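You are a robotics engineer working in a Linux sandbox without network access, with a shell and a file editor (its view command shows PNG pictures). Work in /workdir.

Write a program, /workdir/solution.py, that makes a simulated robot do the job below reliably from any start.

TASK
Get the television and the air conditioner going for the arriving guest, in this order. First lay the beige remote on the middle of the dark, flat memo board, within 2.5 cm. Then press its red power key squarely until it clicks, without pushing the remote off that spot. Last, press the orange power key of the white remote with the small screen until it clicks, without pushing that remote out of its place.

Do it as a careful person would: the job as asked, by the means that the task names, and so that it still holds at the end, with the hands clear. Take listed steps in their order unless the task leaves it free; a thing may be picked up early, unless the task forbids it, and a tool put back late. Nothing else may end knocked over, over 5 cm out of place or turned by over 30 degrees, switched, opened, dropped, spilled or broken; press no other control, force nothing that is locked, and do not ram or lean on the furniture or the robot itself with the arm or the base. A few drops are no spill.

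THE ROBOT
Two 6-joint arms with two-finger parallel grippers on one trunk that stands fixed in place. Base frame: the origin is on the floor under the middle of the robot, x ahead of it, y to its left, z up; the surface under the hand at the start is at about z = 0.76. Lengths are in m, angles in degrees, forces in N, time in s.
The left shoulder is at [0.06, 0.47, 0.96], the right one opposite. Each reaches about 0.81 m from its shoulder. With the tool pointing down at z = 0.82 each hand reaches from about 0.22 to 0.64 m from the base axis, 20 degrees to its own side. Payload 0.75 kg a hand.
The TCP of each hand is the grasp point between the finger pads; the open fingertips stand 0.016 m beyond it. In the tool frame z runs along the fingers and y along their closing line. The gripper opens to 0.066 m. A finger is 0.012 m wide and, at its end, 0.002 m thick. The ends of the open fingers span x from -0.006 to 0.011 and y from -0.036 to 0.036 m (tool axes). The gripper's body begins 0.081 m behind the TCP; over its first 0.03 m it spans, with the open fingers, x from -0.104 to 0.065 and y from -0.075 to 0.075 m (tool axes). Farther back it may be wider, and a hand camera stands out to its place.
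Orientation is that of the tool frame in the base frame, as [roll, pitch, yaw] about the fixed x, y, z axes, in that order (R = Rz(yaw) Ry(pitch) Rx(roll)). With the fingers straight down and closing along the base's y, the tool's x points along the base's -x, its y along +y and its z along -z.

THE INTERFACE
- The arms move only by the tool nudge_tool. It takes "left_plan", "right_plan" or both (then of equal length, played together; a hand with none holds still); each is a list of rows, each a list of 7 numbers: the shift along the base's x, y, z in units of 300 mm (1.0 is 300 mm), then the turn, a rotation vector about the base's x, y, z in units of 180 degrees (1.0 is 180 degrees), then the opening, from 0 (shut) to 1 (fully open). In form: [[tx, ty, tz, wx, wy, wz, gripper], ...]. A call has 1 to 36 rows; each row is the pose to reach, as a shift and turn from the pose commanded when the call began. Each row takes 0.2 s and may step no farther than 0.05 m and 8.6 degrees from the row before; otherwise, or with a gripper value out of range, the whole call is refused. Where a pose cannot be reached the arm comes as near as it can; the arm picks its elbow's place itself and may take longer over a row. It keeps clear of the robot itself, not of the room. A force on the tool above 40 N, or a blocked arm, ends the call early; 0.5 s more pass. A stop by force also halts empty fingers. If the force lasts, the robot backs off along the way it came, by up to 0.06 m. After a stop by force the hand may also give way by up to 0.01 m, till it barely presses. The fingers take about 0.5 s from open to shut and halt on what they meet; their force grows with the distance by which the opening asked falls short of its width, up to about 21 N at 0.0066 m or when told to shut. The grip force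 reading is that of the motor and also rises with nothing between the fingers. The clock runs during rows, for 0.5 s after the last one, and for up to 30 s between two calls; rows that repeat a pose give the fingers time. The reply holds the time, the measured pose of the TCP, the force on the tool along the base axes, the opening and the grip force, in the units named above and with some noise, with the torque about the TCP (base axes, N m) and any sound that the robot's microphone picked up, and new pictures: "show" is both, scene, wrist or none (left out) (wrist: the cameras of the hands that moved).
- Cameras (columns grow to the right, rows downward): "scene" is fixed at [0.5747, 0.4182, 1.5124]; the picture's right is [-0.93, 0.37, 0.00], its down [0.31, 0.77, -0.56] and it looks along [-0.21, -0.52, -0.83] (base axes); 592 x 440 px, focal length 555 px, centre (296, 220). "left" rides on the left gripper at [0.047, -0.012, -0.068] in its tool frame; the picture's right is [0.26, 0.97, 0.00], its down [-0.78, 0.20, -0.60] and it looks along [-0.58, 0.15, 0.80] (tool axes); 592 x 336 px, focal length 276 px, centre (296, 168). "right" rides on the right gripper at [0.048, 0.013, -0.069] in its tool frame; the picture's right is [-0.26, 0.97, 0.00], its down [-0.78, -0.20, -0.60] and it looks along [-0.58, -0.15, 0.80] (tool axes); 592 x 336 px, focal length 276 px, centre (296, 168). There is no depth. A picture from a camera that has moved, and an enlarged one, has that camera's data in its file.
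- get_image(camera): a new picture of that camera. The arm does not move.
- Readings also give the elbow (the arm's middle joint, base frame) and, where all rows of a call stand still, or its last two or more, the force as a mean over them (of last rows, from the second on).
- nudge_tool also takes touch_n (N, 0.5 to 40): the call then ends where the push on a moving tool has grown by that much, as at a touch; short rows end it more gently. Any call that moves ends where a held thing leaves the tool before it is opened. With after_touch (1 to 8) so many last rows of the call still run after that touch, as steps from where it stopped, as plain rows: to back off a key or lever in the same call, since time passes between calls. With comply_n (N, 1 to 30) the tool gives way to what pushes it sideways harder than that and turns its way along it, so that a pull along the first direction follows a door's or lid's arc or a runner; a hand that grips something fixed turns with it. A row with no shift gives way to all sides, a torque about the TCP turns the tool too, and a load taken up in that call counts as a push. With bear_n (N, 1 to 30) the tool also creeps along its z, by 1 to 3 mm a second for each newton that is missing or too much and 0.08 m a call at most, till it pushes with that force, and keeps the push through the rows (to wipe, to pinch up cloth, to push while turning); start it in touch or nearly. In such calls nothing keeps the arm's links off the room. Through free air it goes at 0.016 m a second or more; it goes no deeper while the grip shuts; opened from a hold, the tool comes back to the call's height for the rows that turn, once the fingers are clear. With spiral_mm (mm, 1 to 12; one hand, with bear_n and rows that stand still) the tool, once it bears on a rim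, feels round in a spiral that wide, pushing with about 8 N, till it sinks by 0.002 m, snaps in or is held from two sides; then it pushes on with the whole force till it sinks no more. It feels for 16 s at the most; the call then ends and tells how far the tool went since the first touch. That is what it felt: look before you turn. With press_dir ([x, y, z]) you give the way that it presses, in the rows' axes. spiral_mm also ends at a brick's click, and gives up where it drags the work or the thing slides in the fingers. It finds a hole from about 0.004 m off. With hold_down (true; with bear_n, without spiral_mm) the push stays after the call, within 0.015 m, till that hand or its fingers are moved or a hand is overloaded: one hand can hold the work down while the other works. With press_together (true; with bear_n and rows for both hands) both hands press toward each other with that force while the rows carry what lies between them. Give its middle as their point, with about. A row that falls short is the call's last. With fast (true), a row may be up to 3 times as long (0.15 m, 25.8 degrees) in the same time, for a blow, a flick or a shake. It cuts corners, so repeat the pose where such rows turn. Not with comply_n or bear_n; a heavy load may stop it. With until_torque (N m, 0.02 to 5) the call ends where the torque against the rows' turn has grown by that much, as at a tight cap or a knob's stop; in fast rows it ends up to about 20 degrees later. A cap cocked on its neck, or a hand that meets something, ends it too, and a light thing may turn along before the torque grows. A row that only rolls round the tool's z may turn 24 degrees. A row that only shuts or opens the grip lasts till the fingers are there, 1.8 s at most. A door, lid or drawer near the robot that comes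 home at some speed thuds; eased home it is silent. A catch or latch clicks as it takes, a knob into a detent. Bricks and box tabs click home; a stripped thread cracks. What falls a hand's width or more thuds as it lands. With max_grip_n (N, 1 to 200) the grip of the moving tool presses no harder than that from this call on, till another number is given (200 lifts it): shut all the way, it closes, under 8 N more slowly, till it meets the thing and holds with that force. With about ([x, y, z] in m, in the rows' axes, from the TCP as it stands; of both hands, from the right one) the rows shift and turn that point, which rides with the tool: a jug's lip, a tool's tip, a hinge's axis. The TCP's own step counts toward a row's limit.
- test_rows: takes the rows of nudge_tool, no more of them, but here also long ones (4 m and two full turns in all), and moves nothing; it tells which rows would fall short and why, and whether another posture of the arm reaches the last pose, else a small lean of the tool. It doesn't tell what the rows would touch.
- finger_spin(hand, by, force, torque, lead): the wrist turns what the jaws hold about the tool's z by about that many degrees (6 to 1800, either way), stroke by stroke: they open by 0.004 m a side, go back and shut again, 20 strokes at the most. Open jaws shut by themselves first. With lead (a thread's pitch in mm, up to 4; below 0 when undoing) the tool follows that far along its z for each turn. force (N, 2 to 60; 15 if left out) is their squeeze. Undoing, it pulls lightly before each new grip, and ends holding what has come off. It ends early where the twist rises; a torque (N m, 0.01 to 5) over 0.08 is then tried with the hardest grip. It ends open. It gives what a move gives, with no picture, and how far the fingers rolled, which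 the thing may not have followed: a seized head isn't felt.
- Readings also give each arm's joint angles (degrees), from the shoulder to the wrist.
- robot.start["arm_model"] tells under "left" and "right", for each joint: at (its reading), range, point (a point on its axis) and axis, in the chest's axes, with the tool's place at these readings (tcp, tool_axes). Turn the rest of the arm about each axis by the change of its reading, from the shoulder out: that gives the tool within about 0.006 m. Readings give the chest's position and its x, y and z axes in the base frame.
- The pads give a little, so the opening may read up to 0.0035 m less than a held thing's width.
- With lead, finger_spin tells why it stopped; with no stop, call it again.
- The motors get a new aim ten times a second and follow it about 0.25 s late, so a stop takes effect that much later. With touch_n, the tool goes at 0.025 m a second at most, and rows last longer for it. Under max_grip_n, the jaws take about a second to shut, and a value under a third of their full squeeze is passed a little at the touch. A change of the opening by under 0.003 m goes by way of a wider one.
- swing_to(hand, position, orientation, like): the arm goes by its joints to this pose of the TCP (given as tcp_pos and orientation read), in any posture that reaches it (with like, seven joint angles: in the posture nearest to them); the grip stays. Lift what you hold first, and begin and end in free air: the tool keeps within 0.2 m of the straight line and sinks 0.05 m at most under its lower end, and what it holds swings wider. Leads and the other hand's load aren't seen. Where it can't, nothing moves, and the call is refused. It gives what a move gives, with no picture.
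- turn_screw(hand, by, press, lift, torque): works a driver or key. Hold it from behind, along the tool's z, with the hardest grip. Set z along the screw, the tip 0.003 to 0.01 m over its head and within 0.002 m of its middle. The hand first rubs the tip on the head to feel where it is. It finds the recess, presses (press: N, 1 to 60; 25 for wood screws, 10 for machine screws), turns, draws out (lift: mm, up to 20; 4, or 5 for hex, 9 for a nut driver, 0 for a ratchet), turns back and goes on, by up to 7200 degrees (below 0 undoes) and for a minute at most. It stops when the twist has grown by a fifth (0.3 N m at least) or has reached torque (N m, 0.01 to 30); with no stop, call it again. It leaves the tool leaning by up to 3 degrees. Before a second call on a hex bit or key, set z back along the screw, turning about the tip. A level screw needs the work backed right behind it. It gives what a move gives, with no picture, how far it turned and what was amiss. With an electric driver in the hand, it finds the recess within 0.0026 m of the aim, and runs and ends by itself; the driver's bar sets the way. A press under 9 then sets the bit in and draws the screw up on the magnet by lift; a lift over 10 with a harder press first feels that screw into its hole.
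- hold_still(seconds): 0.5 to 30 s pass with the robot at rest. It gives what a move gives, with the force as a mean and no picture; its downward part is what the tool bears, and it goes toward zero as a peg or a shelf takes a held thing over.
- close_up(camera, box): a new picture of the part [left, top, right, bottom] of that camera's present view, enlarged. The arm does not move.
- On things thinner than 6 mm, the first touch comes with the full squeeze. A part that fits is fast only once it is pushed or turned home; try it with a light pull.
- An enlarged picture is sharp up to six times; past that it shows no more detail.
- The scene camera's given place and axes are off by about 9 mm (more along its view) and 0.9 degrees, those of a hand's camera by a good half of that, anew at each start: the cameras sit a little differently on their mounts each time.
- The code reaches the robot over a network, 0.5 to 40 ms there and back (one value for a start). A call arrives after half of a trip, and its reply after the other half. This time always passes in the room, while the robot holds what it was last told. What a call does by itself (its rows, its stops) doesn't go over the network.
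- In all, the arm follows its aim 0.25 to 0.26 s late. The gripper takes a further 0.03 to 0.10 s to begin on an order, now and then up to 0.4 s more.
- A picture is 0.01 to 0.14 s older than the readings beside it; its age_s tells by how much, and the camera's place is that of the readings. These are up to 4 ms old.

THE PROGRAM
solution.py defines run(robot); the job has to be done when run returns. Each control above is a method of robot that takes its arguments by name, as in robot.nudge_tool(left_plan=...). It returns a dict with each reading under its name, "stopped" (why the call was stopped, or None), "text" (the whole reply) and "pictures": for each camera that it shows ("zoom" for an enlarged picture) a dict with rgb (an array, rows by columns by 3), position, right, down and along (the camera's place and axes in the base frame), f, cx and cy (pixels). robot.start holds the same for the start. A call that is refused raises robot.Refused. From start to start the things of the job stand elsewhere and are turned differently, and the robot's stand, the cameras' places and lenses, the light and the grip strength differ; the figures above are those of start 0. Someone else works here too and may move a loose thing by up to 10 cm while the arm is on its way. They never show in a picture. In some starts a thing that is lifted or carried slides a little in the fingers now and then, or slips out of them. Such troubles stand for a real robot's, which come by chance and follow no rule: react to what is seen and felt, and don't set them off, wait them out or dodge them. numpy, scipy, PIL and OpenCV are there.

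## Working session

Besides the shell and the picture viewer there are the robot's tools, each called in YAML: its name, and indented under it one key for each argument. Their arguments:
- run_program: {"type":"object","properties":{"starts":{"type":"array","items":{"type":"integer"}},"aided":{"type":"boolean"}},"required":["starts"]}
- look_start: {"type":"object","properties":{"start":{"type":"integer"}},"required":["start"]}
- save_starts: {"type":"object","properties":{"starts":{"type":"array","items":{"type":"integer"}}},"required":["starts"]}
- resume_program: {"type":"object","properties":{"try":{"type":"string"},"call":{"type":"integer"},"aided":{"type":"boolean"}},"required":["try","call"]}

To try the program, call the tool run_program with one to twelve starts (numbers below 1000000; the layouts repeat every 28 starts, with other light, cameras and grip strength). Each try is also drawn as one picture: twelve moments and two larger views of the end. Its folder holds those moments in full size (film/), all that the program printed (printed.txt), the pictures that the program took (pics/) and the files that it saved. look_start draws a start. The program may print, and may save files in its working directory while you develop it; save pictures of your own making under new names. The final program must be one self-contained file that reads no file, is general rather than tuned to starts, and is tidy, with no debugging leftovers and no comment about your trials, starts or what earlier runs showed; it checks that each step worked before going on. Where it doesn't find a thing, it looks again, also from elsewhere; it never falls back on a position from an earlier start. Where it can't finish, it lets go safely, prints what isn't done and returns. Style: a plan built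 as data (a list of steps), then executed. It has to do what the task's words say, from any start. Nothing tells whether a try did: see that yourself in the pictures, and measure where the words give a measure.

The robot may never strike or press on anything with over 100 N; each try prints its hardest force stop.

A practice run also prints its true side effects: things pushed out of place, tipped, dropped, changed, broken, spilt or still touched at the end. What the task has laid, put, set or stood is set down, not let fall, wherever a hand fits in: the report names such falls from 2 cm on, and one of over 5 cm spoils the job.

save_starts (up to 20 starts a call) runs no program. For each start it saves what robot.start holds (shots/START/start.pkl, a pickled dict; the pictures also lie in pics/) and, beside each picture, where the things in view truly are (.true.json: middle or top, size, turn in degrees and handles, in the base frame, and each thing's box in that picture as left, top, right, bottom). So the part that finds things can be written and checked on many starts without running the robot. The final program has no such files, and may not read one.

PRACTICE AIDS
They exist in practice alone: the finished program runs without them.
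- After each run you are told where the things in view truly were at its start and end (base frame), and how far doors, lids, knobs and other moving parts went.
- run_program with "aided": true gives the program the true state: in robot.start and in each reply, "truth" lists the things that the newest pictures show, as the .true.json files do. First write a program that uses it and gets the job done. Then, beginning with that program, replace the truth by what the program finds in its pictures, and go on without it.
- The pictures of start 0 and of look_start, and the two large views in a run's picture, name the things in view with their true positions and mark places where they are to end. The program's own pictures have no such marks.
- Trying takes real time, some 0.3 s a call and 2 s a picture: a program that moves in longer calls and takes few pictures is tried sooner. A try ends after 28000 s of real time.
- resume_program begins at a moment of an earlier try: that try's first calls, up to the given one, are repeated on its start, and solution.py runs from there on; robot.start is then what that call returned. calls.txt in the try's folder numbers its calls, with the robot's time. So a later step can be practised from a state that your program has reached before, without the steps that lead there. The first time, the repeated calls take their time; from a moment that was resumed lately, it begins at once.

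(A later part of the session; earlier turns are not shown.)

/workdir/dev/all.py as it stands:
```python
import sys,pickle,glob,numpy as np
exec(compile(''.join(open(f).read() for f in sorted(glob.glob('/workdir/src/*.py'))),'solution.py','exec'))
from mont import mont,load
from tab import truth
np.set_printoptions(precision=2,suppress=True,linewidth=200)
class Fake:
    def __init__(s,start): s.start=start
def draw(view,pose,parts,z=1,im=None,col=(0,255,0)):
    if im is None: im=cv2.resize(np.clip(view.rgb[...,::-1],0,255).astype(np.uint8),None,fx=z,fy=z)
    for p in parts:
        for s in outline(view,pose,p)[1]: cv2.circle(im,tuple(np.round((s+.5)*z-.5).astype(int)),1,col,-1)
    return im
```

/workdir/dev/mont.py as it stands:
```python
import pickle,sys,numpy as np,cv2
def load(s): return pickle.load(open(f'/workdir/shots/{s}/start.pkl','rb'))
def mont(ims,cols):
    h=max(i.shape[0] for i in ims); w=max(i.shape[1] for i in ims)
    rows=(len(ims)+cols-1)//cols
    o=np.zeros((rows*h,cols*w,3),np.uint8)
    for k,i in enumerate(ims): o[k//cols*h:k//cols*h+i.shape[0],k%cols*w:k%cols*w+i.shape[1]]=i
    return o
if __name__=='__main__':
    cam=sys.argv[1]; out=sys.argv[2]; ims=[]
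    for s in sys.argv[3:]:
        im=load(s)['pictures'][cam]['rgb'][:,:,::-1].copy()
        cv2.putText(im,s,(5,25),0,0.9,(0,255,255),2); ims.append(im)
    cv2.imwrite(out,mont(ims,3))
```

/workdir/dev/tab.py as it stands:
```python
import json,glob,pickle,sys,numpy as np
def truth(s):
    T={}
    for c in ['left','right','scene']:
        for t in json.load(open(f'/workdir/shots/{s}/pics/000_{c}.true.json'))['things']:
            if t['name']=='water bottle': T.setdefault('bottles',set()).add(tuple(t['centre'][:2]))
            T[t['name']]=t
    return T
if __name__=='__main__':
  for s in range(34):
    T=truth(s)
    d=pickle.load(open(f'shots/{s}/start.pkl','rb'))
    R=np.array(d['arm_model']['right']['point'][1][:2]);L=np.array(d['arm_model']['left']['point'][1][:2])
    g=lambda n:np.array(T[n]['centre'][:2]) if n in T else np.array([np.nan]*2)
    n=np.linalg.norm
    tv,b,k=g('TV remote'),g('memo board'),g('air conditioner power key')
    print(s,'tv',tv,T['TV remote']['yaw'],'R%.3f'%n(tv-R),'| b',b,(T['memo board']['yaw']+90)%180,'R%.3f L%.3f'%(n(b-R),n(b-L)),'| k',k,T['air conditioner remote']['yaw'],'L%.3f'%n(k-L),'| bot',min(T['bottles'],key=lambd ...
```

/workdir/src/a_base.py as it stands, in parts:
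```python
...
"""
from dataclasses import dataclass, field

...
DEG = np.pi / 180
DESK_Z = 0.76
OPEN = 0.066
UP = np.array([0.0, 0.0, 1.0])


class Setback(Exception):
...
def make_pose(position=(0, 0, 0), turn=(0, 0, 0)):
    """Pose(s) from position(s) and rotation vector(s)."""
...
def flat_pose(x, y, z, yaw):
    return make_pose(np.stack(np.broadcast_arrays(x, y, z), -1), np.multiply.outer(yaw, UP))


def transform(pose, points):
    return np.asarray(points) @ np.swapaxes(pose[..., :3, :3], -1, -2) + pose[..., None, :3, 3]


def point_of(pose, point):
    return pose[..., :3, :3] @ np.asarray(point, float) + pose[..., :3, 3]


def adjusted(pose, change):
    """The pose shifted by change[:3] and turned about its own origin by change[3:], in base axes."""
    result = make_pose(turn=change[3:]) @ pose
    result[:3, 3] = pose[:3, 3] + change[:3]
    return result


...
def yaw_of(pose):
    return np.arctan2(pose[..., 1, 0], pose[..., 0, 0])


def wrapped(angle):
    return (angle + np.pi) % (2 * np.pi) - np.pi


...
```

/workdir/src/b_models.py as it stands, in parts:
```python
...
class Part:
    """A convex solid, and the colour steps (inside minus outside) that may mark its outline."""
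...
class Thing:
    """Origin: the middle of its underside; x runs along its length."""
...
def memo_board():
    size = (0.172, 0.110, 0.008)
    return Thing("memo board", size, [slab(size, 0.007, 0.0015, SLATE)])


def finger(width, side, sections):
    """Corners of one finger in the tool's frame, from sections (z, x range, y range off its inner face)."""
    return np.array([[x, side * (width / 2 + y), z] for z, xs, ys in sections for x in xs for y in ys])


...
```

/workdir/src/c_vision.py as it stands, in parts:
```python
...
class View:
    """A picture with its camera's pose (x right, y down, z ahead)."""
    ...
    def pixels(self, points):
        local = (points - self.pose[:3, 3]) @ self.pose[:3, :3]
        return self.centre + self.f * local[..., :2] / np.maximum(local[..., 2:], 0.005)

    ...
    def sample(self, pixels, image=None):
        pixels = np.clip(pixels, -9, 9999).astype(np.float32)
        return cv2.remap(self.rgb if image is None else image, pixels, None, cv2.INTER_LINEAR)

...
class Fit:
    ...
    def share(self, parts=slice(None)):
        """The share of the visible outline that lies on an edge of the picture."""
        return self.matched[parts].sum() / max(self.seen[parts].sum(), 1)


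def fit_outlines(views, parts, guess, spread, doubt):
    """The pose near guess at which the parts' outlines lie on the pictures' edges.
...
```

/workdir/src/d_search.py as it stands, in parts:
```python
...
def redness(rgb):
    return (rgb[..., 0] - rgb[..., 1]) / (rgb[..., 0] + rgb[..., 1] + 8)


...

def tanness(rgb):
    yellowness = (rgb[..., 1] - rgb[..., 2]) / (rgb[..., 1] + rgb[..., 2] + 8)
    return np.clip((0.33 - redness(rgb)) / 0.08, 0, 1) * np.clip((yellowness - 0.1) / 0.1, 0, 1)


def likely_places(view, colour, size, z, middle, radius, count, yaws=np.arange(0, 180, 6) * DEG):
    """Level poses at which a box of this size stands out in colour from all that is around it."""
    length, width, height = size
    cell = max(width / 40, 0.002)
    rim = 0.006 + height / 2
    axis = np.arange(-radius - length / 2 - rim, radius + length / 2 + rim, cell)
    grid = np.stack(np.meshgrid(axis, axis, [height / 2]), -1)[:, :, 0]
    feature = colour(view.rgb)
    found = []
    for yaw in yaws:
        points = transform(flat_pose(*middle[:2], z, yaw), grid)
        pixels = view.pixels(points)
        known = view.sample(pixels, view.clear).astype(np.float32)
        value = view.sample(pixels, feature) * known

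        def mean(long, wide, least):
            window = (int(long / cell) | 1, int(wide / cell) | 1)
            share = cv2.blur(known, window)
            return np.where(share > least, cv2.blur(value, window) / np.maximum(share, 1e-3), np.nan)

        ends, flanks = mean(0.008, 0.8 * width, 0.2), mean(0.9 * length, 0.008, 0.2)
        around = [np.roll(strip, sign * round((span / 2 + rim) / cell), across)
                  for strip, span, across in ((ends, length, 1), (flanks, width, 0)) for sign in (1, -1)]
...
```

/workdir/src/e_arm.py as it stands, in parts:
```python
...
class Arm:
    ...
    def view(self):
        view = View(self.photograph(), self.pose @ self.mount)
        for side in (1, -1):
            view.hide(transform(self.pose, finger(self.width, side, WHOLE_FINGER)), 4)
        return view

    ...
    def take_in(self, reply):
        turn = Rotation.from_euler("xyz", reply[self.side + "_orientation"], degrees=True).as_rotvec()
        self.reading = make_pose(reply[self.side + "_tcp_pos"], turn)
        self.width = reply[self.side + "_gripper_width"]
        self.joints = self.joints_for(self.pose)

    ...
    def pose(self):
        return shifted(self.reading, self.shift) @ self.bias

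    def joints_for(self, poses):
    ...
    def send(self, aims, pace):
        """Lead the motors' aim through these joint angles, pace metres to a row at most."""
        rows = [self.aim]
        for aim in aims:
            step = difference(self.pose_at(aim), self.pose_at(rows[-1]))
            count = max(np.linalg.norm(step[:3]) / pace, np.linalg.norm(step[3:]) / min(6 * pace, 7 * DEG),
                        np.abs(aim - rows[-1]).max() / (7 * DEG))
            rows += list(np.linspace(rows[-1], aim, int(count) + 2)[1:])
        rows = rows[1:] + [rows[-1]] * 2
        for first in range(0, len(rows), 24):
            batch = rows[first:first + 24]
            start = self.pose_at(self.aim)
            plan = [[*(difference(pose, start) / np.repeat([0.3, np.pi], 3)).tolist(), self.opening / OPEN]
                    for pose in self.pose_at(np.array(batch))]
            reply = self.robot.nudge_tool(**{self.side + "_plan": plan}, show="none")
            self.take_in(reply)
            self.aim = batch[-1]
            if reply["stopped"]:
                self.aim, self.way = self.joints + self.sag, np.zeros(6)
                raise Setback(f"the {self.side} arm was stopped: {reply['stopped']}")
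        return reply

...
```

View /workdir/runs/006_start6/film.png

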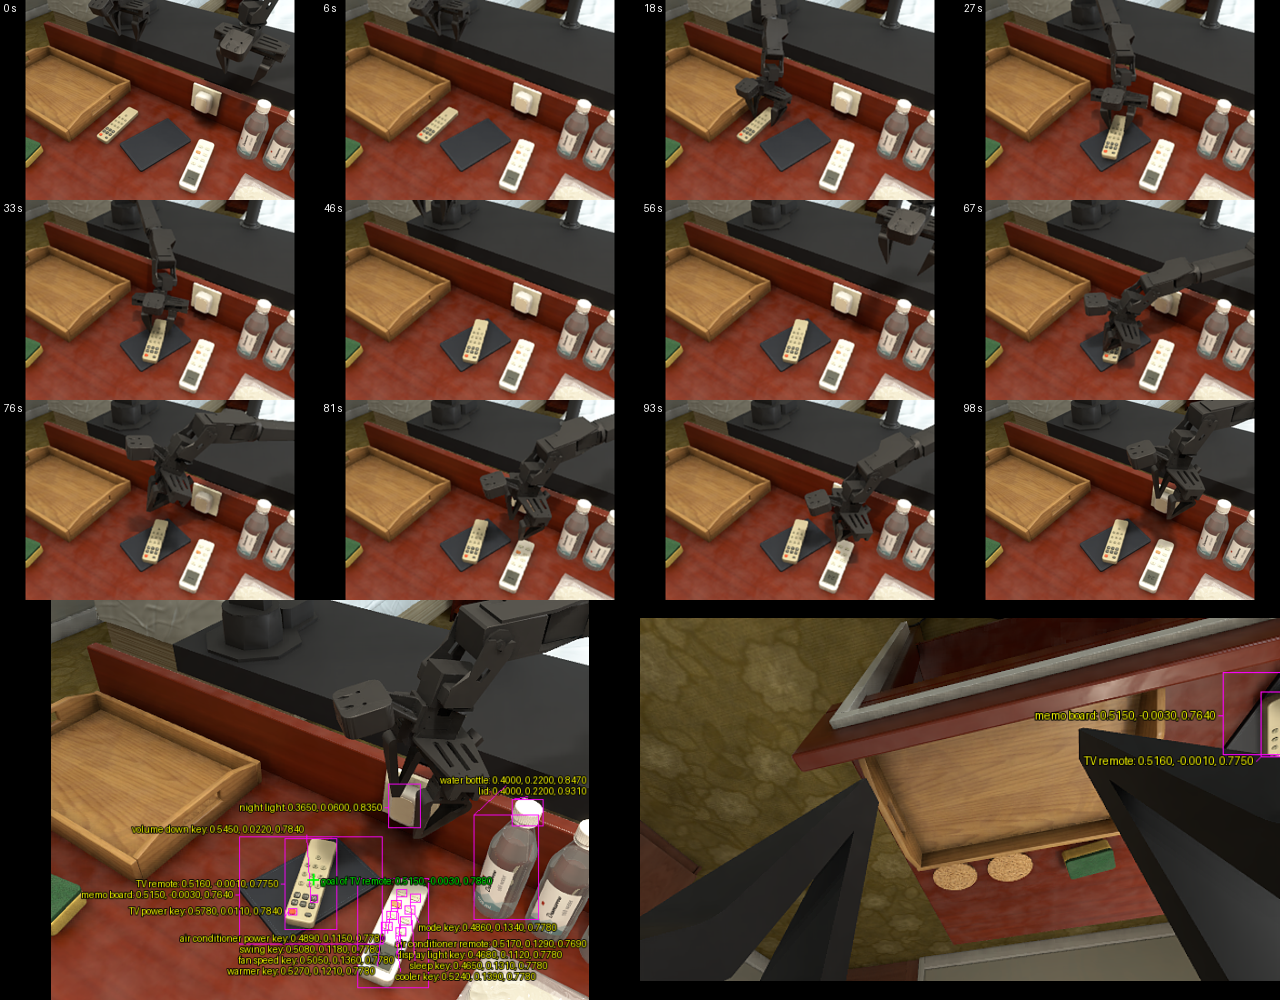

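```bash
cd /workdir/dev; cat > k2.py <<'E'
from all import *
from scipy.optimize import least_squares
for run in sys.argv[1:]:
  L=pickle.load(open(f'/workdir/runs/{run}/log.pkl','rb'))
  for h in ('right','left'):
    a=Arm(Fake(L[0][2]),h); p0=a.pose.copy(); cmd=p0.copy(); C=[];Q=[];W=[];way=np.zeros(6); q=a.joints
    for n,k,r in L[1:]:
        if n!='nudge_tool' or h+'_plan' not in k: continue
        rows=[adjusted(cmd,np.array(x[:6])*np.repeat([.3,np.pi],3)) for x in k[h+'_plan']]; A=a.joints_for(np.array([cmd]+rows)); cmd=rows[-1]; a.take_in(r)
        # direction of last aim change, and whether the joint moved clearly that way
        dq=a.joints-q; q=a.joints; d=np.diff(A,axis=0); w=np.zeros(6)
        for j in range(6):
            m=d[np.abs(d[:,j])>1e-4,j]
            if len(m) and np.all(np.sign(m[-5:])==np.sign(dq[j])) and abs(dq[j])>0.3*DEG: w[j]=np.sign(dq[j])
        if a.pose[2,3]<0.80: w[:]=0
        C.append(cmd);Q.append(q);W.append(w)
    C,Q,W=map(np.array,(C,Q,W))
    if len(C)<8: continue
    def lag(x):
        c=C.copy(); c[:,:3,3]+=x[:3]; c[:,:3,:3]=c[:,:3,:3]@make_pose(turn=x[3:6])[:3,:3]
        return a.joints_for(c)-Q
    def res(x): return np.r_[((lag(x)-x[6:12]-W*x[12:18])[W!=0])/DEG,x[6:12]/DEG*.1,(x[12:18]-Arm.PLAY)/DEG*.1]
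    s=least_squares(res,np.zeros(18),x_scale=1e-3,loss='soft_l1',f_scale=.1); x=s.x
    e=(lag(x)-x[6:12]-W*x[12:18])/DEG
    print(run,h,'off',x[:3]*1e3,x[3:6]/DEG,'sag',x[6:12]/DEG,'play',x[12:18]/DEG,'rms',np.array([np.sqrt(np.mean(e[W[:,j]!=0,j]**2)) for j in range(6)]),(W!=0).sum(0))
    c=p0.copy(); c[:3,3]+=x[:3]; c[:3,:3]=c[:3,:3]@make_pose(turn=x[3:6])[:3,:3]
    print('   initial cmd',c[:3,3]*1e3,Rotation.from_matrix(c[:3,:3]).as_euler('xyz',degrees=True),'lag0',(a.joints_for(c)-a.joints_for(p0))/DEG)
E
python3 k2.py 006_start6 005_start6 003_start0 004_start3
```

```text
006_start6 right off [-13.06   2.71   1.67] [ 0.33  0.25 -1.9 ] sag [ 1.65 -1.84  1.1  -0.63  0.73 -0.  ] play [-0.18  1.27  0.4  -0.16  0.31  0.19] rms [0.08 0.36 0.42 0.11 0.27 0.16] [4 8 7 7 9 8]
   initial cmd [ 347.64 -209.09  970.97] [-179.29   -0.66 -178.  ] lag0 [ 1.59 -1.28  1.42 -0.07  0.26 -0.29]
006_start6 left off [ 2.91 -0.79  9.26] [ 1.09 -1.17 -0.19] sag [ 0.17 -1.28 -0.59 -0.21 -0.16  0.  ] play [ 0.13  1.26  0.2   0.19 -0.05  0.09] rms [0.09 0.77 0.45 0.14 0.17 0.16] [ 6 11 10  7  9 11]
   initial cmd [392.81 150.51 991.76] [-179.41    0.67 -179.81] lag0 [ 0.17 -0.82 -0.52  0.03 -0.26 -0.02]
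005_start6 right off [-2.84  3.6   5.61] [-0.68 -0.43 -0.27] sag [ 0.35 -1.62 -0.27  0.24  0.26  0.  ] play [0.2  1.26 0.42 0.17 0.13 0.22] rms [0.05 0.22 0.27 0.12 0.15 0.17] [ 7 18 54  7 31 11]
   initial cmd [ 357.86 -208.2   974.91] [ 179.72    0.03 -179.63] lag0 [ 0.54 -0.71 -0.13  0.24  0.07  0.21]
005_start6 left off [0.78 2.6  8.07] [ 0.56 -0.51 -0.07] sag [ 0.24 -1.57 -0.42  0.03  0.4   0.  ] play [0.11 1.32 0.43 0.12 0.16 0.17] rms [0.06 0.44 0.18 0.15 0.18 0.12] [ 5 13 52  6 30  7]
   initial cmd [390.68 153.9  990.57] [-179.94    0.01 -179.93] lag0 [ 0.32 -0.99 -0.03 -0.04  0.26  0.25]
003_start0 right off [ 2.32 -4.82  7.01] [-0.27 -0.73  0.32] sag [-0.51 -0.99  0.14 -0.08 -0.02 -0.  ] play [ 0.17  0.36  0.26 -0.    0.22  0.13] rms [0.01 0.24 0.48 0.   0.38 0.07] [ 3 13 14  2 11  5]
   initial cmd [ 424.92 -245.22  969.31] [-179.87    0.33  179.79] lag0 [-0.64 -0.92 -0.03 -0.16  0.18 -0.29]
004_start3 right off [-1.59  6.44 -0.88] [-0.54 -0.74 -0.97] sag [ 0.64 -0.34 -1.   -0.79 -0.01 -0.  ] play [0.1  1.01 0.24 0.24 0.24 0.33] rms [0.09 0.21 0.23 0.19 0.29 0.13] [4 2 8 5 6 6]
   initial cmd [ 348.51 -272.16 1001.82] [ 179.86    0.34 -178.93] lag0 [ 1.   -0.14  0.33  0.05 -1.11  0.02]
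```

```bash
cd /workdir/dev; cat > s1.py <<'E'
from all import *
for s in (0,28,1,29,2,30): print(s,load(s)['pictures']['scene']['position'],load(s)['pictures']['scene']['f'])
ims=[]
for s in (24,8,15,26,23,30):
    v=View(load(s)['pictures']['scene']); r,g,b=np.moveaxis(v.rgb,-1,0)
    ims.append(v.rgb[...,::-1].astype(np.uint8))
cv2.imwrite('m1.png',mont(ims,3))
for s in range(34):
    T=truth(s); v=View(load(s)['pictures']['scene']); b=sorted(T['bottles'],key=lambda p:p[1])
    px=v.pixels(np.array([[*b[0],.938]]))[0]
    print(s,v.pose[:3,3],len(b),px.round(),end=' | ' if s%2==0 else '\n')
E
python3 s1.py
```

```text
0 [0.57 0.42 1.51] 555.2
28 [ 1.17 -0.35  1.62] 604.4
1 [ 0.93 -0.37  1.44] 503.9
29 [ 1.12 -0.26  1.28] 575.8
2 [0.67 0.53 1.3 ] 575.8
30 [1.1  0.08 1.32] 601.7
0 [0.57 0.42 1.51] 3 [415. 308.] | 1 [ 0.93 -0.37  1.44] 3 [365.  91.]
2 [0.67 0.53 1.3 ] 3 [474. 263.] | 3 [ 0.95 -0.12  1.41] 1 [451. 143.]
4 [0.77 0.55 1.34] 3 [524. 247.] | 5 [ 1.38 -0.36  1.43] 3 [405. 154.]
6 [0.91 0.27 1.34] 2 [523. 233.] | 7 [0.87 0.45 1.4 ] 3 [465. 284.]
8 [ 0.97 -0.13  1.48] 3 [416. 110.] | 9 [ 1.03 -0.15  1.33] 3 [434.  97.]
10 [ 0.93 -0.17  1.43] 3 [408. 101.] | 11 [ 1.02 -0.2   1.27] 3 [417. 124.]
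12 [ 0.95 -0.15  1.38] 2 [405. 130.] | 13 [0.98 0.24 1.38] 3 [528. 197.]
14 [ 1.02 -0.09  1.42] 4 [432. 124.] | 15 [0.67 0.42 1.54] 2 [426. 291.]
16 [0.97 0.23 1.4 ] 3 [505. 178.] | 17 [0.78 0.6  1.69] 4 [404. 276.]
18 [0.89 0.31 1.37] 1 [460. 202.] | 19 [ 0.82 -0.46  1.43] 2 [383.  96.]
20 [0.64 0.44 1.5 ] 3 [477. 300.] | 21 [ 1.05 -0.28  1.29] 3 [424. 112.]
22 [0.92 0.29 1.44] 1 [509. 229.] | 23 [ 0.69 -0.34  1.53] 2 [322.  99.]
24 [ 0.62 -0.32  1.54] 3 [325.  35.] | 25 [0.96 0.19 1.31] 1 [493. 179.]
26 [0.96 0.33 1.35] 1 [510. 253.] | 27 [ 0.95 -0.42  1.35] 2 [344.  84.]
28 [ 1.17 -0.35  1.62] 3 [366. 119.] | 29 [ 1.12 -0.26  1.28] 3 [426. 109.]
30 [1.1  0.08 1.32] 3 [520. 133.] | 31 [ 1.   -0.02  1.35] 2 [483. 154.]
32 [ 1.31 -0.18  1.55] 3 [383. 142.] | 33 [0.98 0.45 1.72] 2 [424. 256.]
```

View /workdir/dev/m1.png

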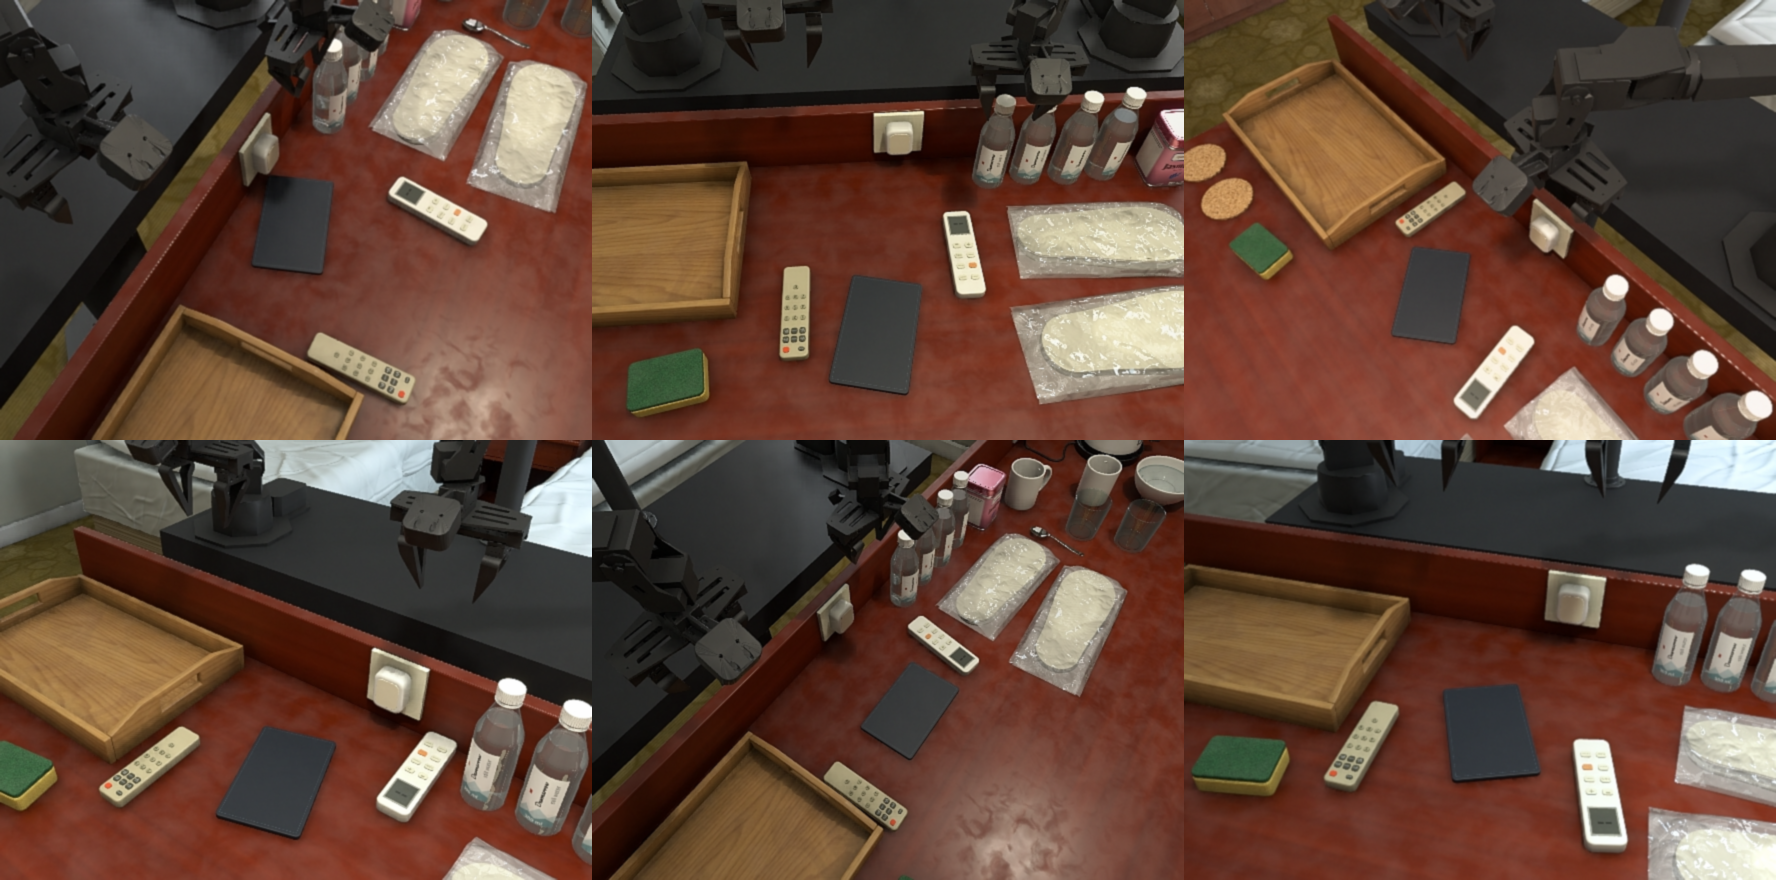

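```bash
cd /workdir; python3 - <<'E'
p='/workdir/src/d_search.py'; s=open(p).read()
old=s[s.index('def tanness'):s.index('def likely_places')]
new='''def hue(rgb):
    """0 for red, 1 for yellow; glare and shade leave it as it is."""
    return (rgb[..., 1] - rgb[..., 2]) / np.maximum(rgb[..., 0] - rgb[..., 2], 1)


def tanness(rgb):
    strong = np.clip(((rgb[..., 0] - rgb[..., 2]) / (rgb[..., 0] + rgb[..., 2] + 8) - 0.15) / 0.08, 0, 1)
    return strong * np.clip(2 - np.abs(hue(rgb) - 0.52) / 0.09, 0, 1)


def is_mahogany(rgb):
    return (rgb[..., 0] - rgb[..., 2] > 0.12 * rgb[..., 0] + 5) & (hue(rgb) < 0.4)


'''
s=s.replace(old,new)
open(p,'w').write(s)
p='/workdir/src/b_models.py'; s=open(p).read()
s=s.replace('''def finger(width''','''def wooden_tray():
    corners = [(x, side * y, z) for x in (0.21, -0.21) for side in (1, -1)
               for y, z in ((0.14, 0), (0.14, 0.044), (0.065, 0.062))]
    return Thing("tray", (0.42, 0.28, 0.044), [Part(np.array(corners), TAN)])


def finger(width''').replace('BLACK = ','TAN = [(0, 1, 0)]\nBLACK = ')
open(p,'w').write(s)
E
cat > dev/s2.py <<'E'
from all import *
import time
tray,board=wooden_tray(),memo_board(); ims=[]
for s in range(34):
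    T=truth(s); v=View(load(s)['pictures']['scene'])
    t=T['memo board']; p0=flat_pose(*t['centre'][:2],0.76,(t['yaw']+90)*DEG)
    P=likely_places(v,slateness,board.size,0.76,p0[:3,3],0.06,1)[0]
    f=fit_outlines([v],board.parts,P,[.02,.02,.01,.01,.01,.1],0.008); dz=f.pose[2,3]-.76
    v.pose[2,3]-=dz; off=f.pose[:3,3]-p0[:3,3]; off[2]=0
    nl=T['night light']['centre']; pt=flat_pose(nl[0]+.145,nl[1]-.475,0.76,np.pi/2)
    t0=time.time(); C=likely_places(v,tanness,tray.size,.76,np.array([.5,-.4]),.3,1)
    if not C: print(s,'none'); continue
    ft=fit_outlines([v],tray.parts,C[0],[.05,.05,.002,.005,.005,.1],0.03)
    ft2=fit_outlines([v],tray.parts,ft.pose,[.05,.05,.002,.005,.005,.1],0.008)
    e=lambda p:np.r_[(p[:3,3]-pt[:3,3]-off)[:2]*1e3,wrapped(2*(yaw_of(p)-np.pi/2))/2/DEG].round()
    edge=point_of(ft2.pose,[.21*np.sign(ft2.pose[1,0]),0,0])[1]-off[1]-(nl[1]-.265)
    print(s,'dz %.0f'%(dz*1e3),e(C[0]),e(ft.pose),'%.2f'%ft.share(),e(ft2.pose),'%.2f'%ft2.share(),'edge %.1f'%(edge*1e3),'%.1fs'%(time.time()-t0))
    if s in(8,24,23,30,5,26): ims.append(draw(v,ft2.pose,tray.parts,im=(np.dstack([tanness(v.rgb),is_mahogany(v.rgb)*.4,v.rgb[...,1]/255])*255).clip(0,255).astype(np.uint8).copy()))
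cv2.imwrite('m1.png',mont(ims,3))
E
cd dev; python3 s2.py
```

```text
0 dz -3 [ -9.   5. -12.] [ 3. -4.  0.] 0.91 [ 3. -4.  0.] 0.93 edge -4.0 0.1s
1 dz -6 [-4. 11. -0.] [-21.  -1.   0.] 0.68 [-21.  -1.   0.] 0.68 edge -1.2 0.1s
2 dz -6 [-20.   6.  -0.] [-2. -4. -0.] 0.86 [-2. -4. -0.] 0.84 edge -3.8 0.1s
3 dz -8 [-5.  7. -0.] [-26. -13.  -0.] 0.56 [-26. -14.  -0.] 0.56 edge -13.5 0.1s
4 dz -5 [-4.  7. -0.] [-6. -3. -1.] 0.90 [-6. -4. -1.] 0.92 edge -4.3 0.1s
5 dz 3 [-11.  23. -36.] [ 12.  43. -35.] 0.12 [ 13.  44. -32.] 0.13 edge 11.7 0.1s
6 dz 10 [-1. -2.  6.] [-15. -16.   2.] 0.42 [-21. -20.   2.] 0.32 edge -20.4 0.1s
7 dz -11 [-10.  -6.  -0.] [-4. -6. -0.] 0.91 [-4. -6. -0.] 0.91 edge -5.8 0.1s
8 dz 32 [-8.  6. -0.] [-30. -19.  -0.] 0.53 [-30. -19.  -0.] 0.53 edge -19.2 0.1s
9 dz 11 [ 9. 59. 84.] [80. 53. 85.] 0.36 [81. 62. 88.] 0.47 edge -139.6 0.1s
10 dz -2 [ 3. -9. -0.] [-20.  -3.   0.] 0.67 [-20.  -3.   0.] 0.67 edge -3.3 0.1s
11 dz 0 [  2. -12.   6.] [-37.  -8.   1.] 0.64 [-37.  -8.   1.] 0.68 edge -7.9 0.1s
12 dz -1 [  5. -10.   6.] [-23. -12.   1.] 0.60 [-23. -12.   1.] 0.60 edge -12.1 0.1s
13 dz 6 [ -9. -15.  -0.] [-16. -11.   5.] 0.39 [-15. -11.   5.] 0.38 edge -11.6 0.1s
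14 dz 3 [-5. -1. -0.] [-27. -14.   0.] 0.58 [-27. -14.   0.] 0.58 edge -13.6 0.1s
15 dz 8 [ 8.  6. -0.] [-3. -5.  0.] 0.94 [-3. -5.  0.] 0.97 edge -5.4 0.1s
16 dz 3 [-10.  14.  -0.] [-28.  -2.  -0.] 0.53 [-28.  -2.  -0.] 0.53 edge -2.0 0.1s
17 dz -4 [ 8. 13. -0.] [-1. -4. -0.] 0.96 [-2. -6. -0.] 0.99 edge -5.7 0.1s
18 dz -4 [-1. 10.  6.] [-9. -8.  1.] 0.68 [-10. -11.   0.] 0.77 edge -10.6 0.1s
19 dz 4 [-1. 11. -0.] [-2. -0. -0.] 0.88 [-3. -0. -0.] 0.88 edge -0.1 0.1s
20 dz -17 [-20.   8.  -0.] [-2. -5.  0.] 0.97 [-3. -7.  0.] 0.99 edge -6.6 0.1s
21 dz -9 [-14.   1.  -0.] [-7. -0. -0.] 0.91 [-7. -0. -0.] 0.93 edge -0.3 0.1s
22 dz -14 [ 4. 16.  6.] [ 1. -4.  1.] 0.93 [ 0. -5.  1.] 0.97 edge -4.7 0.1s
23 dz -1 [10. -6.  6.] [ 4. -1.  0.] 0.86 [ 4. -1.  0.] 0.86 edge -0.6 0.1s
24 dz -19 [4. 8. 6.] [-5. -1. -0.] 1.00 [-6. -0. -0.] 1.00 edge -0.2 0.1s
25 dz -3 [-9. -0. -0.] [-8. -3. -1.] 0.84 [-9. -4. -1.] 0.90 edge -3.8 0.1s
26 dz 8 [ 2.  2. -0.] [-1. -5.  0.] 0.93 [-1. -6.  1.] 0.92 edge -5.5 0.1s
27 dz 5 [-3. 17. -0.] [-5.  1. -1.] 0.80 [-6.  2. -1.] 0.78 edge 1.8 0.1s
28 dz 18 [-1.  4. -0.] [-24.  -4.   1.] 0.65 [-24.  -4.   1.] 0.65 edge -3.9 0.1s
29 dz 15 [ 22.  45. -90.] [37. 55. 87.] 0.14 [40. 55. 87.] 0.18 edge -145.9 0.1s
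30 dz 0 [-22.  62. -54.] [-13.  55. -55.] 0.08 [-18.  52. -59.] 0.09 edge -50.2 0.1s
31 dz -15 [-0.  6. -0.] [ 6. -1.  1.] 0.90 [ 5. -1.  1.] 0.90 edge -0.9 0.1s
32 dz -3 [-9. -8. -0.] [-40.  -2.   0.] 0.62 [-40.  -2.   0.] 0.62 edge -2.3 0.1s
33 dz -1 [ 9. 16. -0.] [-2. -3.  0.] 0.91 [-3. -4.  0.] 0.93 edge -4.2 0.1s
```

View /workdir/dev/m1.png

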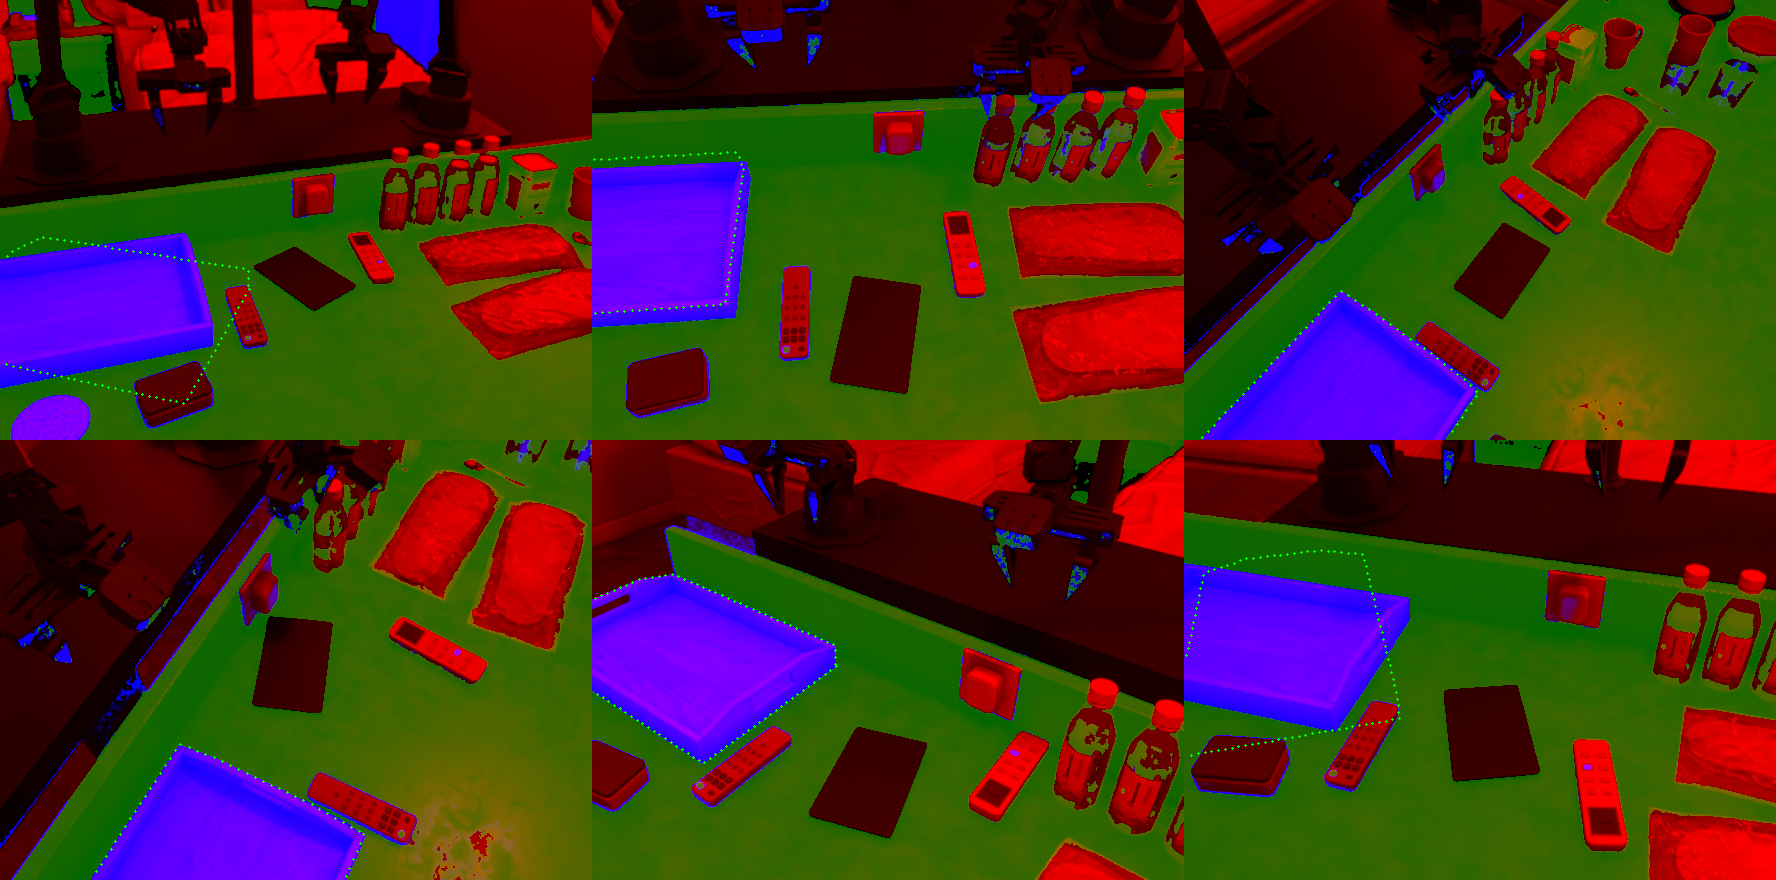

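```bash
cd /workdir; python3 - <<'E'
p='/workdir/src/d_search.py'; s=open(p).read()
s=s.replace('''    rim = 0.006 + height / 2
''','''    rim = 0.007 + height / 4
''')
s=s.replace('''    grid = np.stack(np.meshgrid(axis, axis, [height / 2]), -1)[:, :, 0]
''','''    grid = np.stack(np.meshgrid(axis, axis, [0.0]), -1)[:, :, 0]
''')
s=s.replace('''        pixels = view.pixels(points)
        known = view.sample(pixels, view.clear).astype(np.float32)
        value = view.sample(pixels, feature) * known
''','''        foot, top = (view.pixels(points + share * height * UP) for share in (0.2, 0.9))
        known = np.float32(view.sample(foot, view.clear) * view.sample(top, view.clear))
        value = np.minimum(view.sample(foot, feature), view.sample(top, feature)) * known
''')
s+='''

def find_tray(view):
    tray = wooden_tray()
    painted = copy(view)
    painted.rgb = cv2.GaussianBlur(np.dstack([100 * tanness(view.rgb)] * 3), (0, 0), 0.7)
    fits = [fit_outlines([painted], tray.parts, guess, [0.05, 0.05, 0.002, 0.005, 0.005, 0.2], 0.035)
            for guess in likely_places(view, tanness, tray.size, DESK_Z, WORKSPACE, 0.7, 2)]
    fit = max(fits, key=lambda fit: fit.matched.sum(), default=None)
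    return levelled(fit.pose, DESK_Z) if fit and fit.share() > 0.5 else None


def find_wall(view):
    """The pose of the face of the desk's back wall (x points out of it), from its rear top edge."""
    x, yaw = (axis.ravel() for axis in np.meshgrid(np.arange(0.15, 0.5, 0.002), np.arange(-8, 8.1, 0.5) * DEG))
    along = np.arange(-0.6, 0.6, 0.01)
    wood = cv2.GaussianBlur(np.float32(is_mahogany(view.rgb)), (0, 0), 1.0)
    score = 0
    for side in (1, -1):
        edge = np.c_[np.full_like(along, side * 0.004 - WALL_THICKNESS), along, np.full_like(along, WALL_HEIGHT)]
        pixels = view.pixels(transform(flat_pose(x, 0, DESK_Z, yaw), edge))
        score = score + side * np.where(view.sample(pixels, view.clear), view.sample(pixels, wood), np.nan)
    score = np.nansum(score, 1)
    best = score.argmax()
    return flat_pose(x[best], 0, DESK_Z, yaw[best]) if score[best] > 12 else None


def find_wall_fittings(view, wall):
    """The stretches (from, to) along the wall in which something covers it."""
    along, up = np.meshgrid(np.arange(-0.6, 0.6, 0.004), np.arange(0.06, 0.11, 0.005))
    pixels = view.pixels(transform(wall, np.dstack([0 * up, along, up])))
    covered = (~is_mahogany(view.sample(pixels)) & (view.sample(pixels, view.clear) > 0)).mean(0) > 0.5
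    ends = along[0, np.flatnonzero(np.diff(np.r_[0, covered[:-1], 0]))].reshape(-1, 2)
    return [(start, end) for start, end in ends if end - start > 0.02]


def find_bottles(view):
    """Bottles show as a small white lid over a column that hides the desk."""
    places = []
    for lid in likely_places(view, paleness, (0.028, 0.028, 0.015), DESK_Z + 0.163, WORKSPACE, 0.45, 12, [0.0]):
        column = np.array([(x, y, z) for x in (-0.015, 0.015) for y in (-0.015, 0.015)
                           for z in np.arange(-0.15, -0.03, 0.01)])
        colours = view.sample(view.pixels(transform(lid, column))[None])[0]
        top = view.sample(view.pixels(transform(lid, [(0, 0, 0.015)]))[None])[0, 0]
        if top.min() > 150 and np.mean(redness(colours) < 0.2) > 0.8:
            places.append(levelled(lid, DESK_Z))
    return places
'''
open(p,'w').write(s)
p='/workdir/src/a_base.py'; s=open(p).read()
s=s.replace('from dataclasses','from copy import copy\nfrom dataclasses').replace('OPEN = 0.066\n','OPEN = 0.066\nWALL_HEIGHT, WALL_THICKNESS = 0.12, 0.018\nWORKSPACE = np.array([0.52, 0.0, DESK_Z])\n')
s=s.replace('''def wrapped(''','''def levelled(pose, z):
    return flat_pose(pose[0, 3], pose[1, 3], z, yaw_of(pose))


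def wrapped(''')
open(p,'w').write(s)
E
cat > dev/s2.py <<'E'
from all import *
import time
tray,board=wooden_tray(),memo_board(); ims=[]
for s in range(34):
    T=truth(s); v=View(load(s)['pictures']['scene'])
    t=T['memo board']; p0=flat_pose(*t['centre'][:2],0.76,(t['yaw']+90)*DEG)
    P=likely_places(v,slateness,board.size,0.76,p0[:3,3],0.06,1)[0]
    f=fit_outlines([v],board.parts,P,[.02,.02,.01,.01,.01,.1],0.008); dz=f.pose[2,3]-.76
    v.pose[2,3]-=dz; off=f.pose[:3,3]-p0[:3,3]; off[2]=0
    nl=T['night light']['centre']; pt=flat_pose(nl[0]+.145,nl[1]-.475,0.76,np.pi/2)
    t0=time.time(); F=find_tray(v); W=find_wall(v)
    e=lambda p:np.r_[(p[:3,3]-pt[:3,3]-off)[:2]*1e3,wrapped(2*(yaw_of(p)-np.pi/2))/2/DEG].round()
    edge=point_of(F,[.21*np.sign(F[1,0]),0,0])[1]-off[1]-(nl[1]-.265) if F is not None else 9
    print(s,None if F is None else e(F),'edge %.1f'%(edge*1e3),'wall %.0f %.1f'%((point_of(W,[0,nl[1],0])[0]-off[0]-nl[0]+.025)*1e3,yaw_of(W)/DEG),[tuple(int((x-nl[1]-off[1])*1e3) for x in r) for r in find_wall_fittings(v,W)],
      [tuple(((b[:2,3]-off[:2]-nl[:2])*1e3).round().astype(int).tolist()) for b in sorted(find_bottles(v),key=lambda b:b[1,3])],'%.1fs'%(time.time()-t0))
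E
cd dev; python3 s2.py
```

```text
0 [ 3. -3.  1.] edge -3.3 wall -0 0.0 [(-177, -77), (-61, 34)] [(36, 160), (186, 194), (308, 224), (32, 230), (36, 302)] 0.4s
1 [ 0. -0.  0.] edge -0.3 wall -8 0.5 [(-35, 56), (200, 240), (284, 316), (360, 400), (416, 476), (524, 552)] [(33, 161), (27, 229), (27, 305), (21, 377)] 0.4s
2 [-2. -4. -0.] edge -3.8 wall -8 0.0 [(-71, 28), (56, 112), (152, 196), (232, 276)] [(33, 158), (317, 218), (29, 230), (31, 296), (119, 296), (203, 300), (131, 316)] 0.4s
3 [-3. -1. -0.] edge -1.1 wall -6 0.0 [(-37, 50), (178, 214), (258, 290), (330, 370), (410, 446)] [(36, 164), (32, 232), (38, 300), (30, 374)] 0.4s
4 [-6. -3. -1.] edge -2.8 wall -6 0.5 [(-58, 33), (89, 133)] [(37, 159), (327, 201), (283, 209), (231, 277), (137, 281)] 0.4s
5 [-3.  0. -0.] edge 0.2 wall -13 -1.0 [(-33, 58), (170, 190), (238, 266), (318, 370), (386, 414), (506, 570)] [(33, 168), (47, 222), (31, 238), (55, 290), (35, 310), (35, 372)] 0.4s
6 [-5. -4. -0.] edge -3.8 wall -2 -1.0 [(-45, 42), (142, 178), (222, 242)] [(43, 162), (275, 204)] 0.4s
7 [-3. -3. -0.] edge -3.1 wall 0 -0.5 [(-49, 42), (122, 158), (202, 238), (278, 314)] [(38, 162), (36, 232), (258, 242), (40, 302), (150, 316)] 0.4s
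8 [-6. -2. -0.] edge -1.9 wall -5 -1.0 [(-36, 51), (159, 207), (239, 283), (323, 363), (387, 435)] [(40, 303), (36, 371)] 0.4s
9 [-7. -2. -0.] edge -1.6 wall -10 -2.0 [(-34, 57)] [(38, 166), (220, 230), (38, 234)] 0.3s
10 [ 2. -0.  0.] edge -0.4 wall -8 0.5 [(-36, 51), (191, 227), (267, 303), (343, 387), (427, 459), (515, 539)] [(29, 232), (33, 300)] 0.4s
11 [-1. -1.  0.] edge -1.1 wall -5 0.5 [(-37, 50)] [(28, 233), (34, 299)] 0.4s
12 [ 1. -2.  0.] edge -1.7 wall -7 0.5 [(-39, 48), (192, 216), (260, 292), (332, 376), (416, 448), (512, 556)] [(33, 164), (27, 232), (33, 300), (27, 368)] 0.4s
13 [-4. -4. -0.] edge -4.3 wall -4 -0.5 [(-44, 43), (151, 183), (227, 251)] [(40, 163), (36, 229)] 0.4s
14 [ 0. -2.  0.] edge -2.2 wall -7 0.5 [(-40, 51), (183, 211), (263, 283), (323, 367), (411, 443)] [(31, 165), (25, 235), (29, 305), (35, 363)] 0.4s
15 [-0. -2.  0.] edge -2.0 wall -1 0.0 [(-761, -725), (-169, -73), (-53, 38), (134, 162), (210, 246), (294, 326), (374, 410)] [(37, 162), (33, 232), (185, 270)] 0.4s
16 [-2. -1. -0.] edge -0.7 wall -8 0.0 [(-49, 42), (150, 182), (226, 258)] [(38, 159), (34, 233)] 0.4s
17 [-1. -5.  0.] edge -5.1 wall -1 0.0 [(-57, 34), (94, 122), (170, 206), (250, 282), (326, 362)] [(33, 159), (29, 227), (33, 297), (29, 367), (103, 397)] 0.4s
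18 [-3. -5. -0.] edge -5.1 wall -8 -0.5 [(-53, 38), (146, 170), (214, 246), (290, 326)] [(38, 159), (36, 231), (42, 299)] 0.4s
19 [-3.  0. -0.] edge 0.1 wall -8 0.5 [(-28, 67), (231, 295), (303, 367), (391, 531)] [(32, 167), (28, 235), (26, 317), (24, 381)] 0.4s
20 [-1. -1. -0.] edge -1.3 wall 0 0.5 [(-57, 38), (114, 138), (190, 222), (278, 298)] [(301, 108), (35, 158), (31, 228), (177, 240), (37, 300)] 0.4s
21 None edge 9000.0 wall -5 -1.0 [(-33, 54), (398, 418)] [(38, 162), (30, 234), (38, 300)] 0.4s
22 [ 2. -4.  1.] edge -4.3 wall -8 1.0 [(-49, 38), (142, 170), (218, 246)] [(33, 156), (27, 230), (243, 278)] 0.4s
23 [4. 1. 1.] edge 1.2 wall -0 0.5 [(-34, 57), (229, 361), (385, 433), (457, 513)] [(32, 304)] 0.4s
24 [-5. -1. -0.] edge -0.6 wall 0 -1.0 [(-31, 64), (164, 188), (268, 364)] [(42, 166)] 0.4s
25 [-8. -5. -0.] edge -4.5 wall -5 -0.5 [(-41, 46)] [(349, 97), (37, 163), (33, 233)] 0.4s
26 [ 0. -3.  0.] edge -3.0 wall -5 0.5 [(-51, 40), (132, 172), (216, 248)] [(35, 158), (265, 224), (29, 228)] 0.4s
27 [-6.  2. -0.] edge 1.7 wall -3 -0.5 [(-29, 62), (226, 258), (350, 374), (414, 450)] [(34, 166), (30, 234), (36, 306), (44, 360)] 0.4s
28 [ 4. -3.  1.] edge -3.0 wall -11 1.5 [(-36, 55), (195, 235), (267, 307), (351, 391), (411, 467)] [(29, 163), (19, 237), (67, 267), (19, 311)] 0.4s
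29 [ 6. -2.  1.] edge -2.5 wall -10 1.0 [(-41, 50), (382, 402)] [(40, 290), (20, 310)] 0.4s
30 [-0. -2.  0.] edge -2.3 wall -11 -0.5 [(-44, 43)] [(36, 163), (226, 191), (32, 233)] 0.4s
31 [ 8. -0.  1.] edge -0.1 wall -8 1.5 [(-43, 44), (172, 196), (248, 272), (324, 352)] [(30, 162), (24, 232), (28, 300)] 0.4s
32 [-1. -0. -0.] edge -0.5 wall -9 0.0 [(-37, 50), (334, 354), (494, 546)] [(34, 164), (30, 234), (34, 306), (34, 366)] 0.4s
33 [-2. -3.  0.] edge -3.2 wall -1 0.5 [(-559, -475), (-51, 36), (112, 148), (192, 228), (268, 300), (348, 380)] [(35, 156), (31, 226), (35, 296), (31, 368)] 0.4s
```

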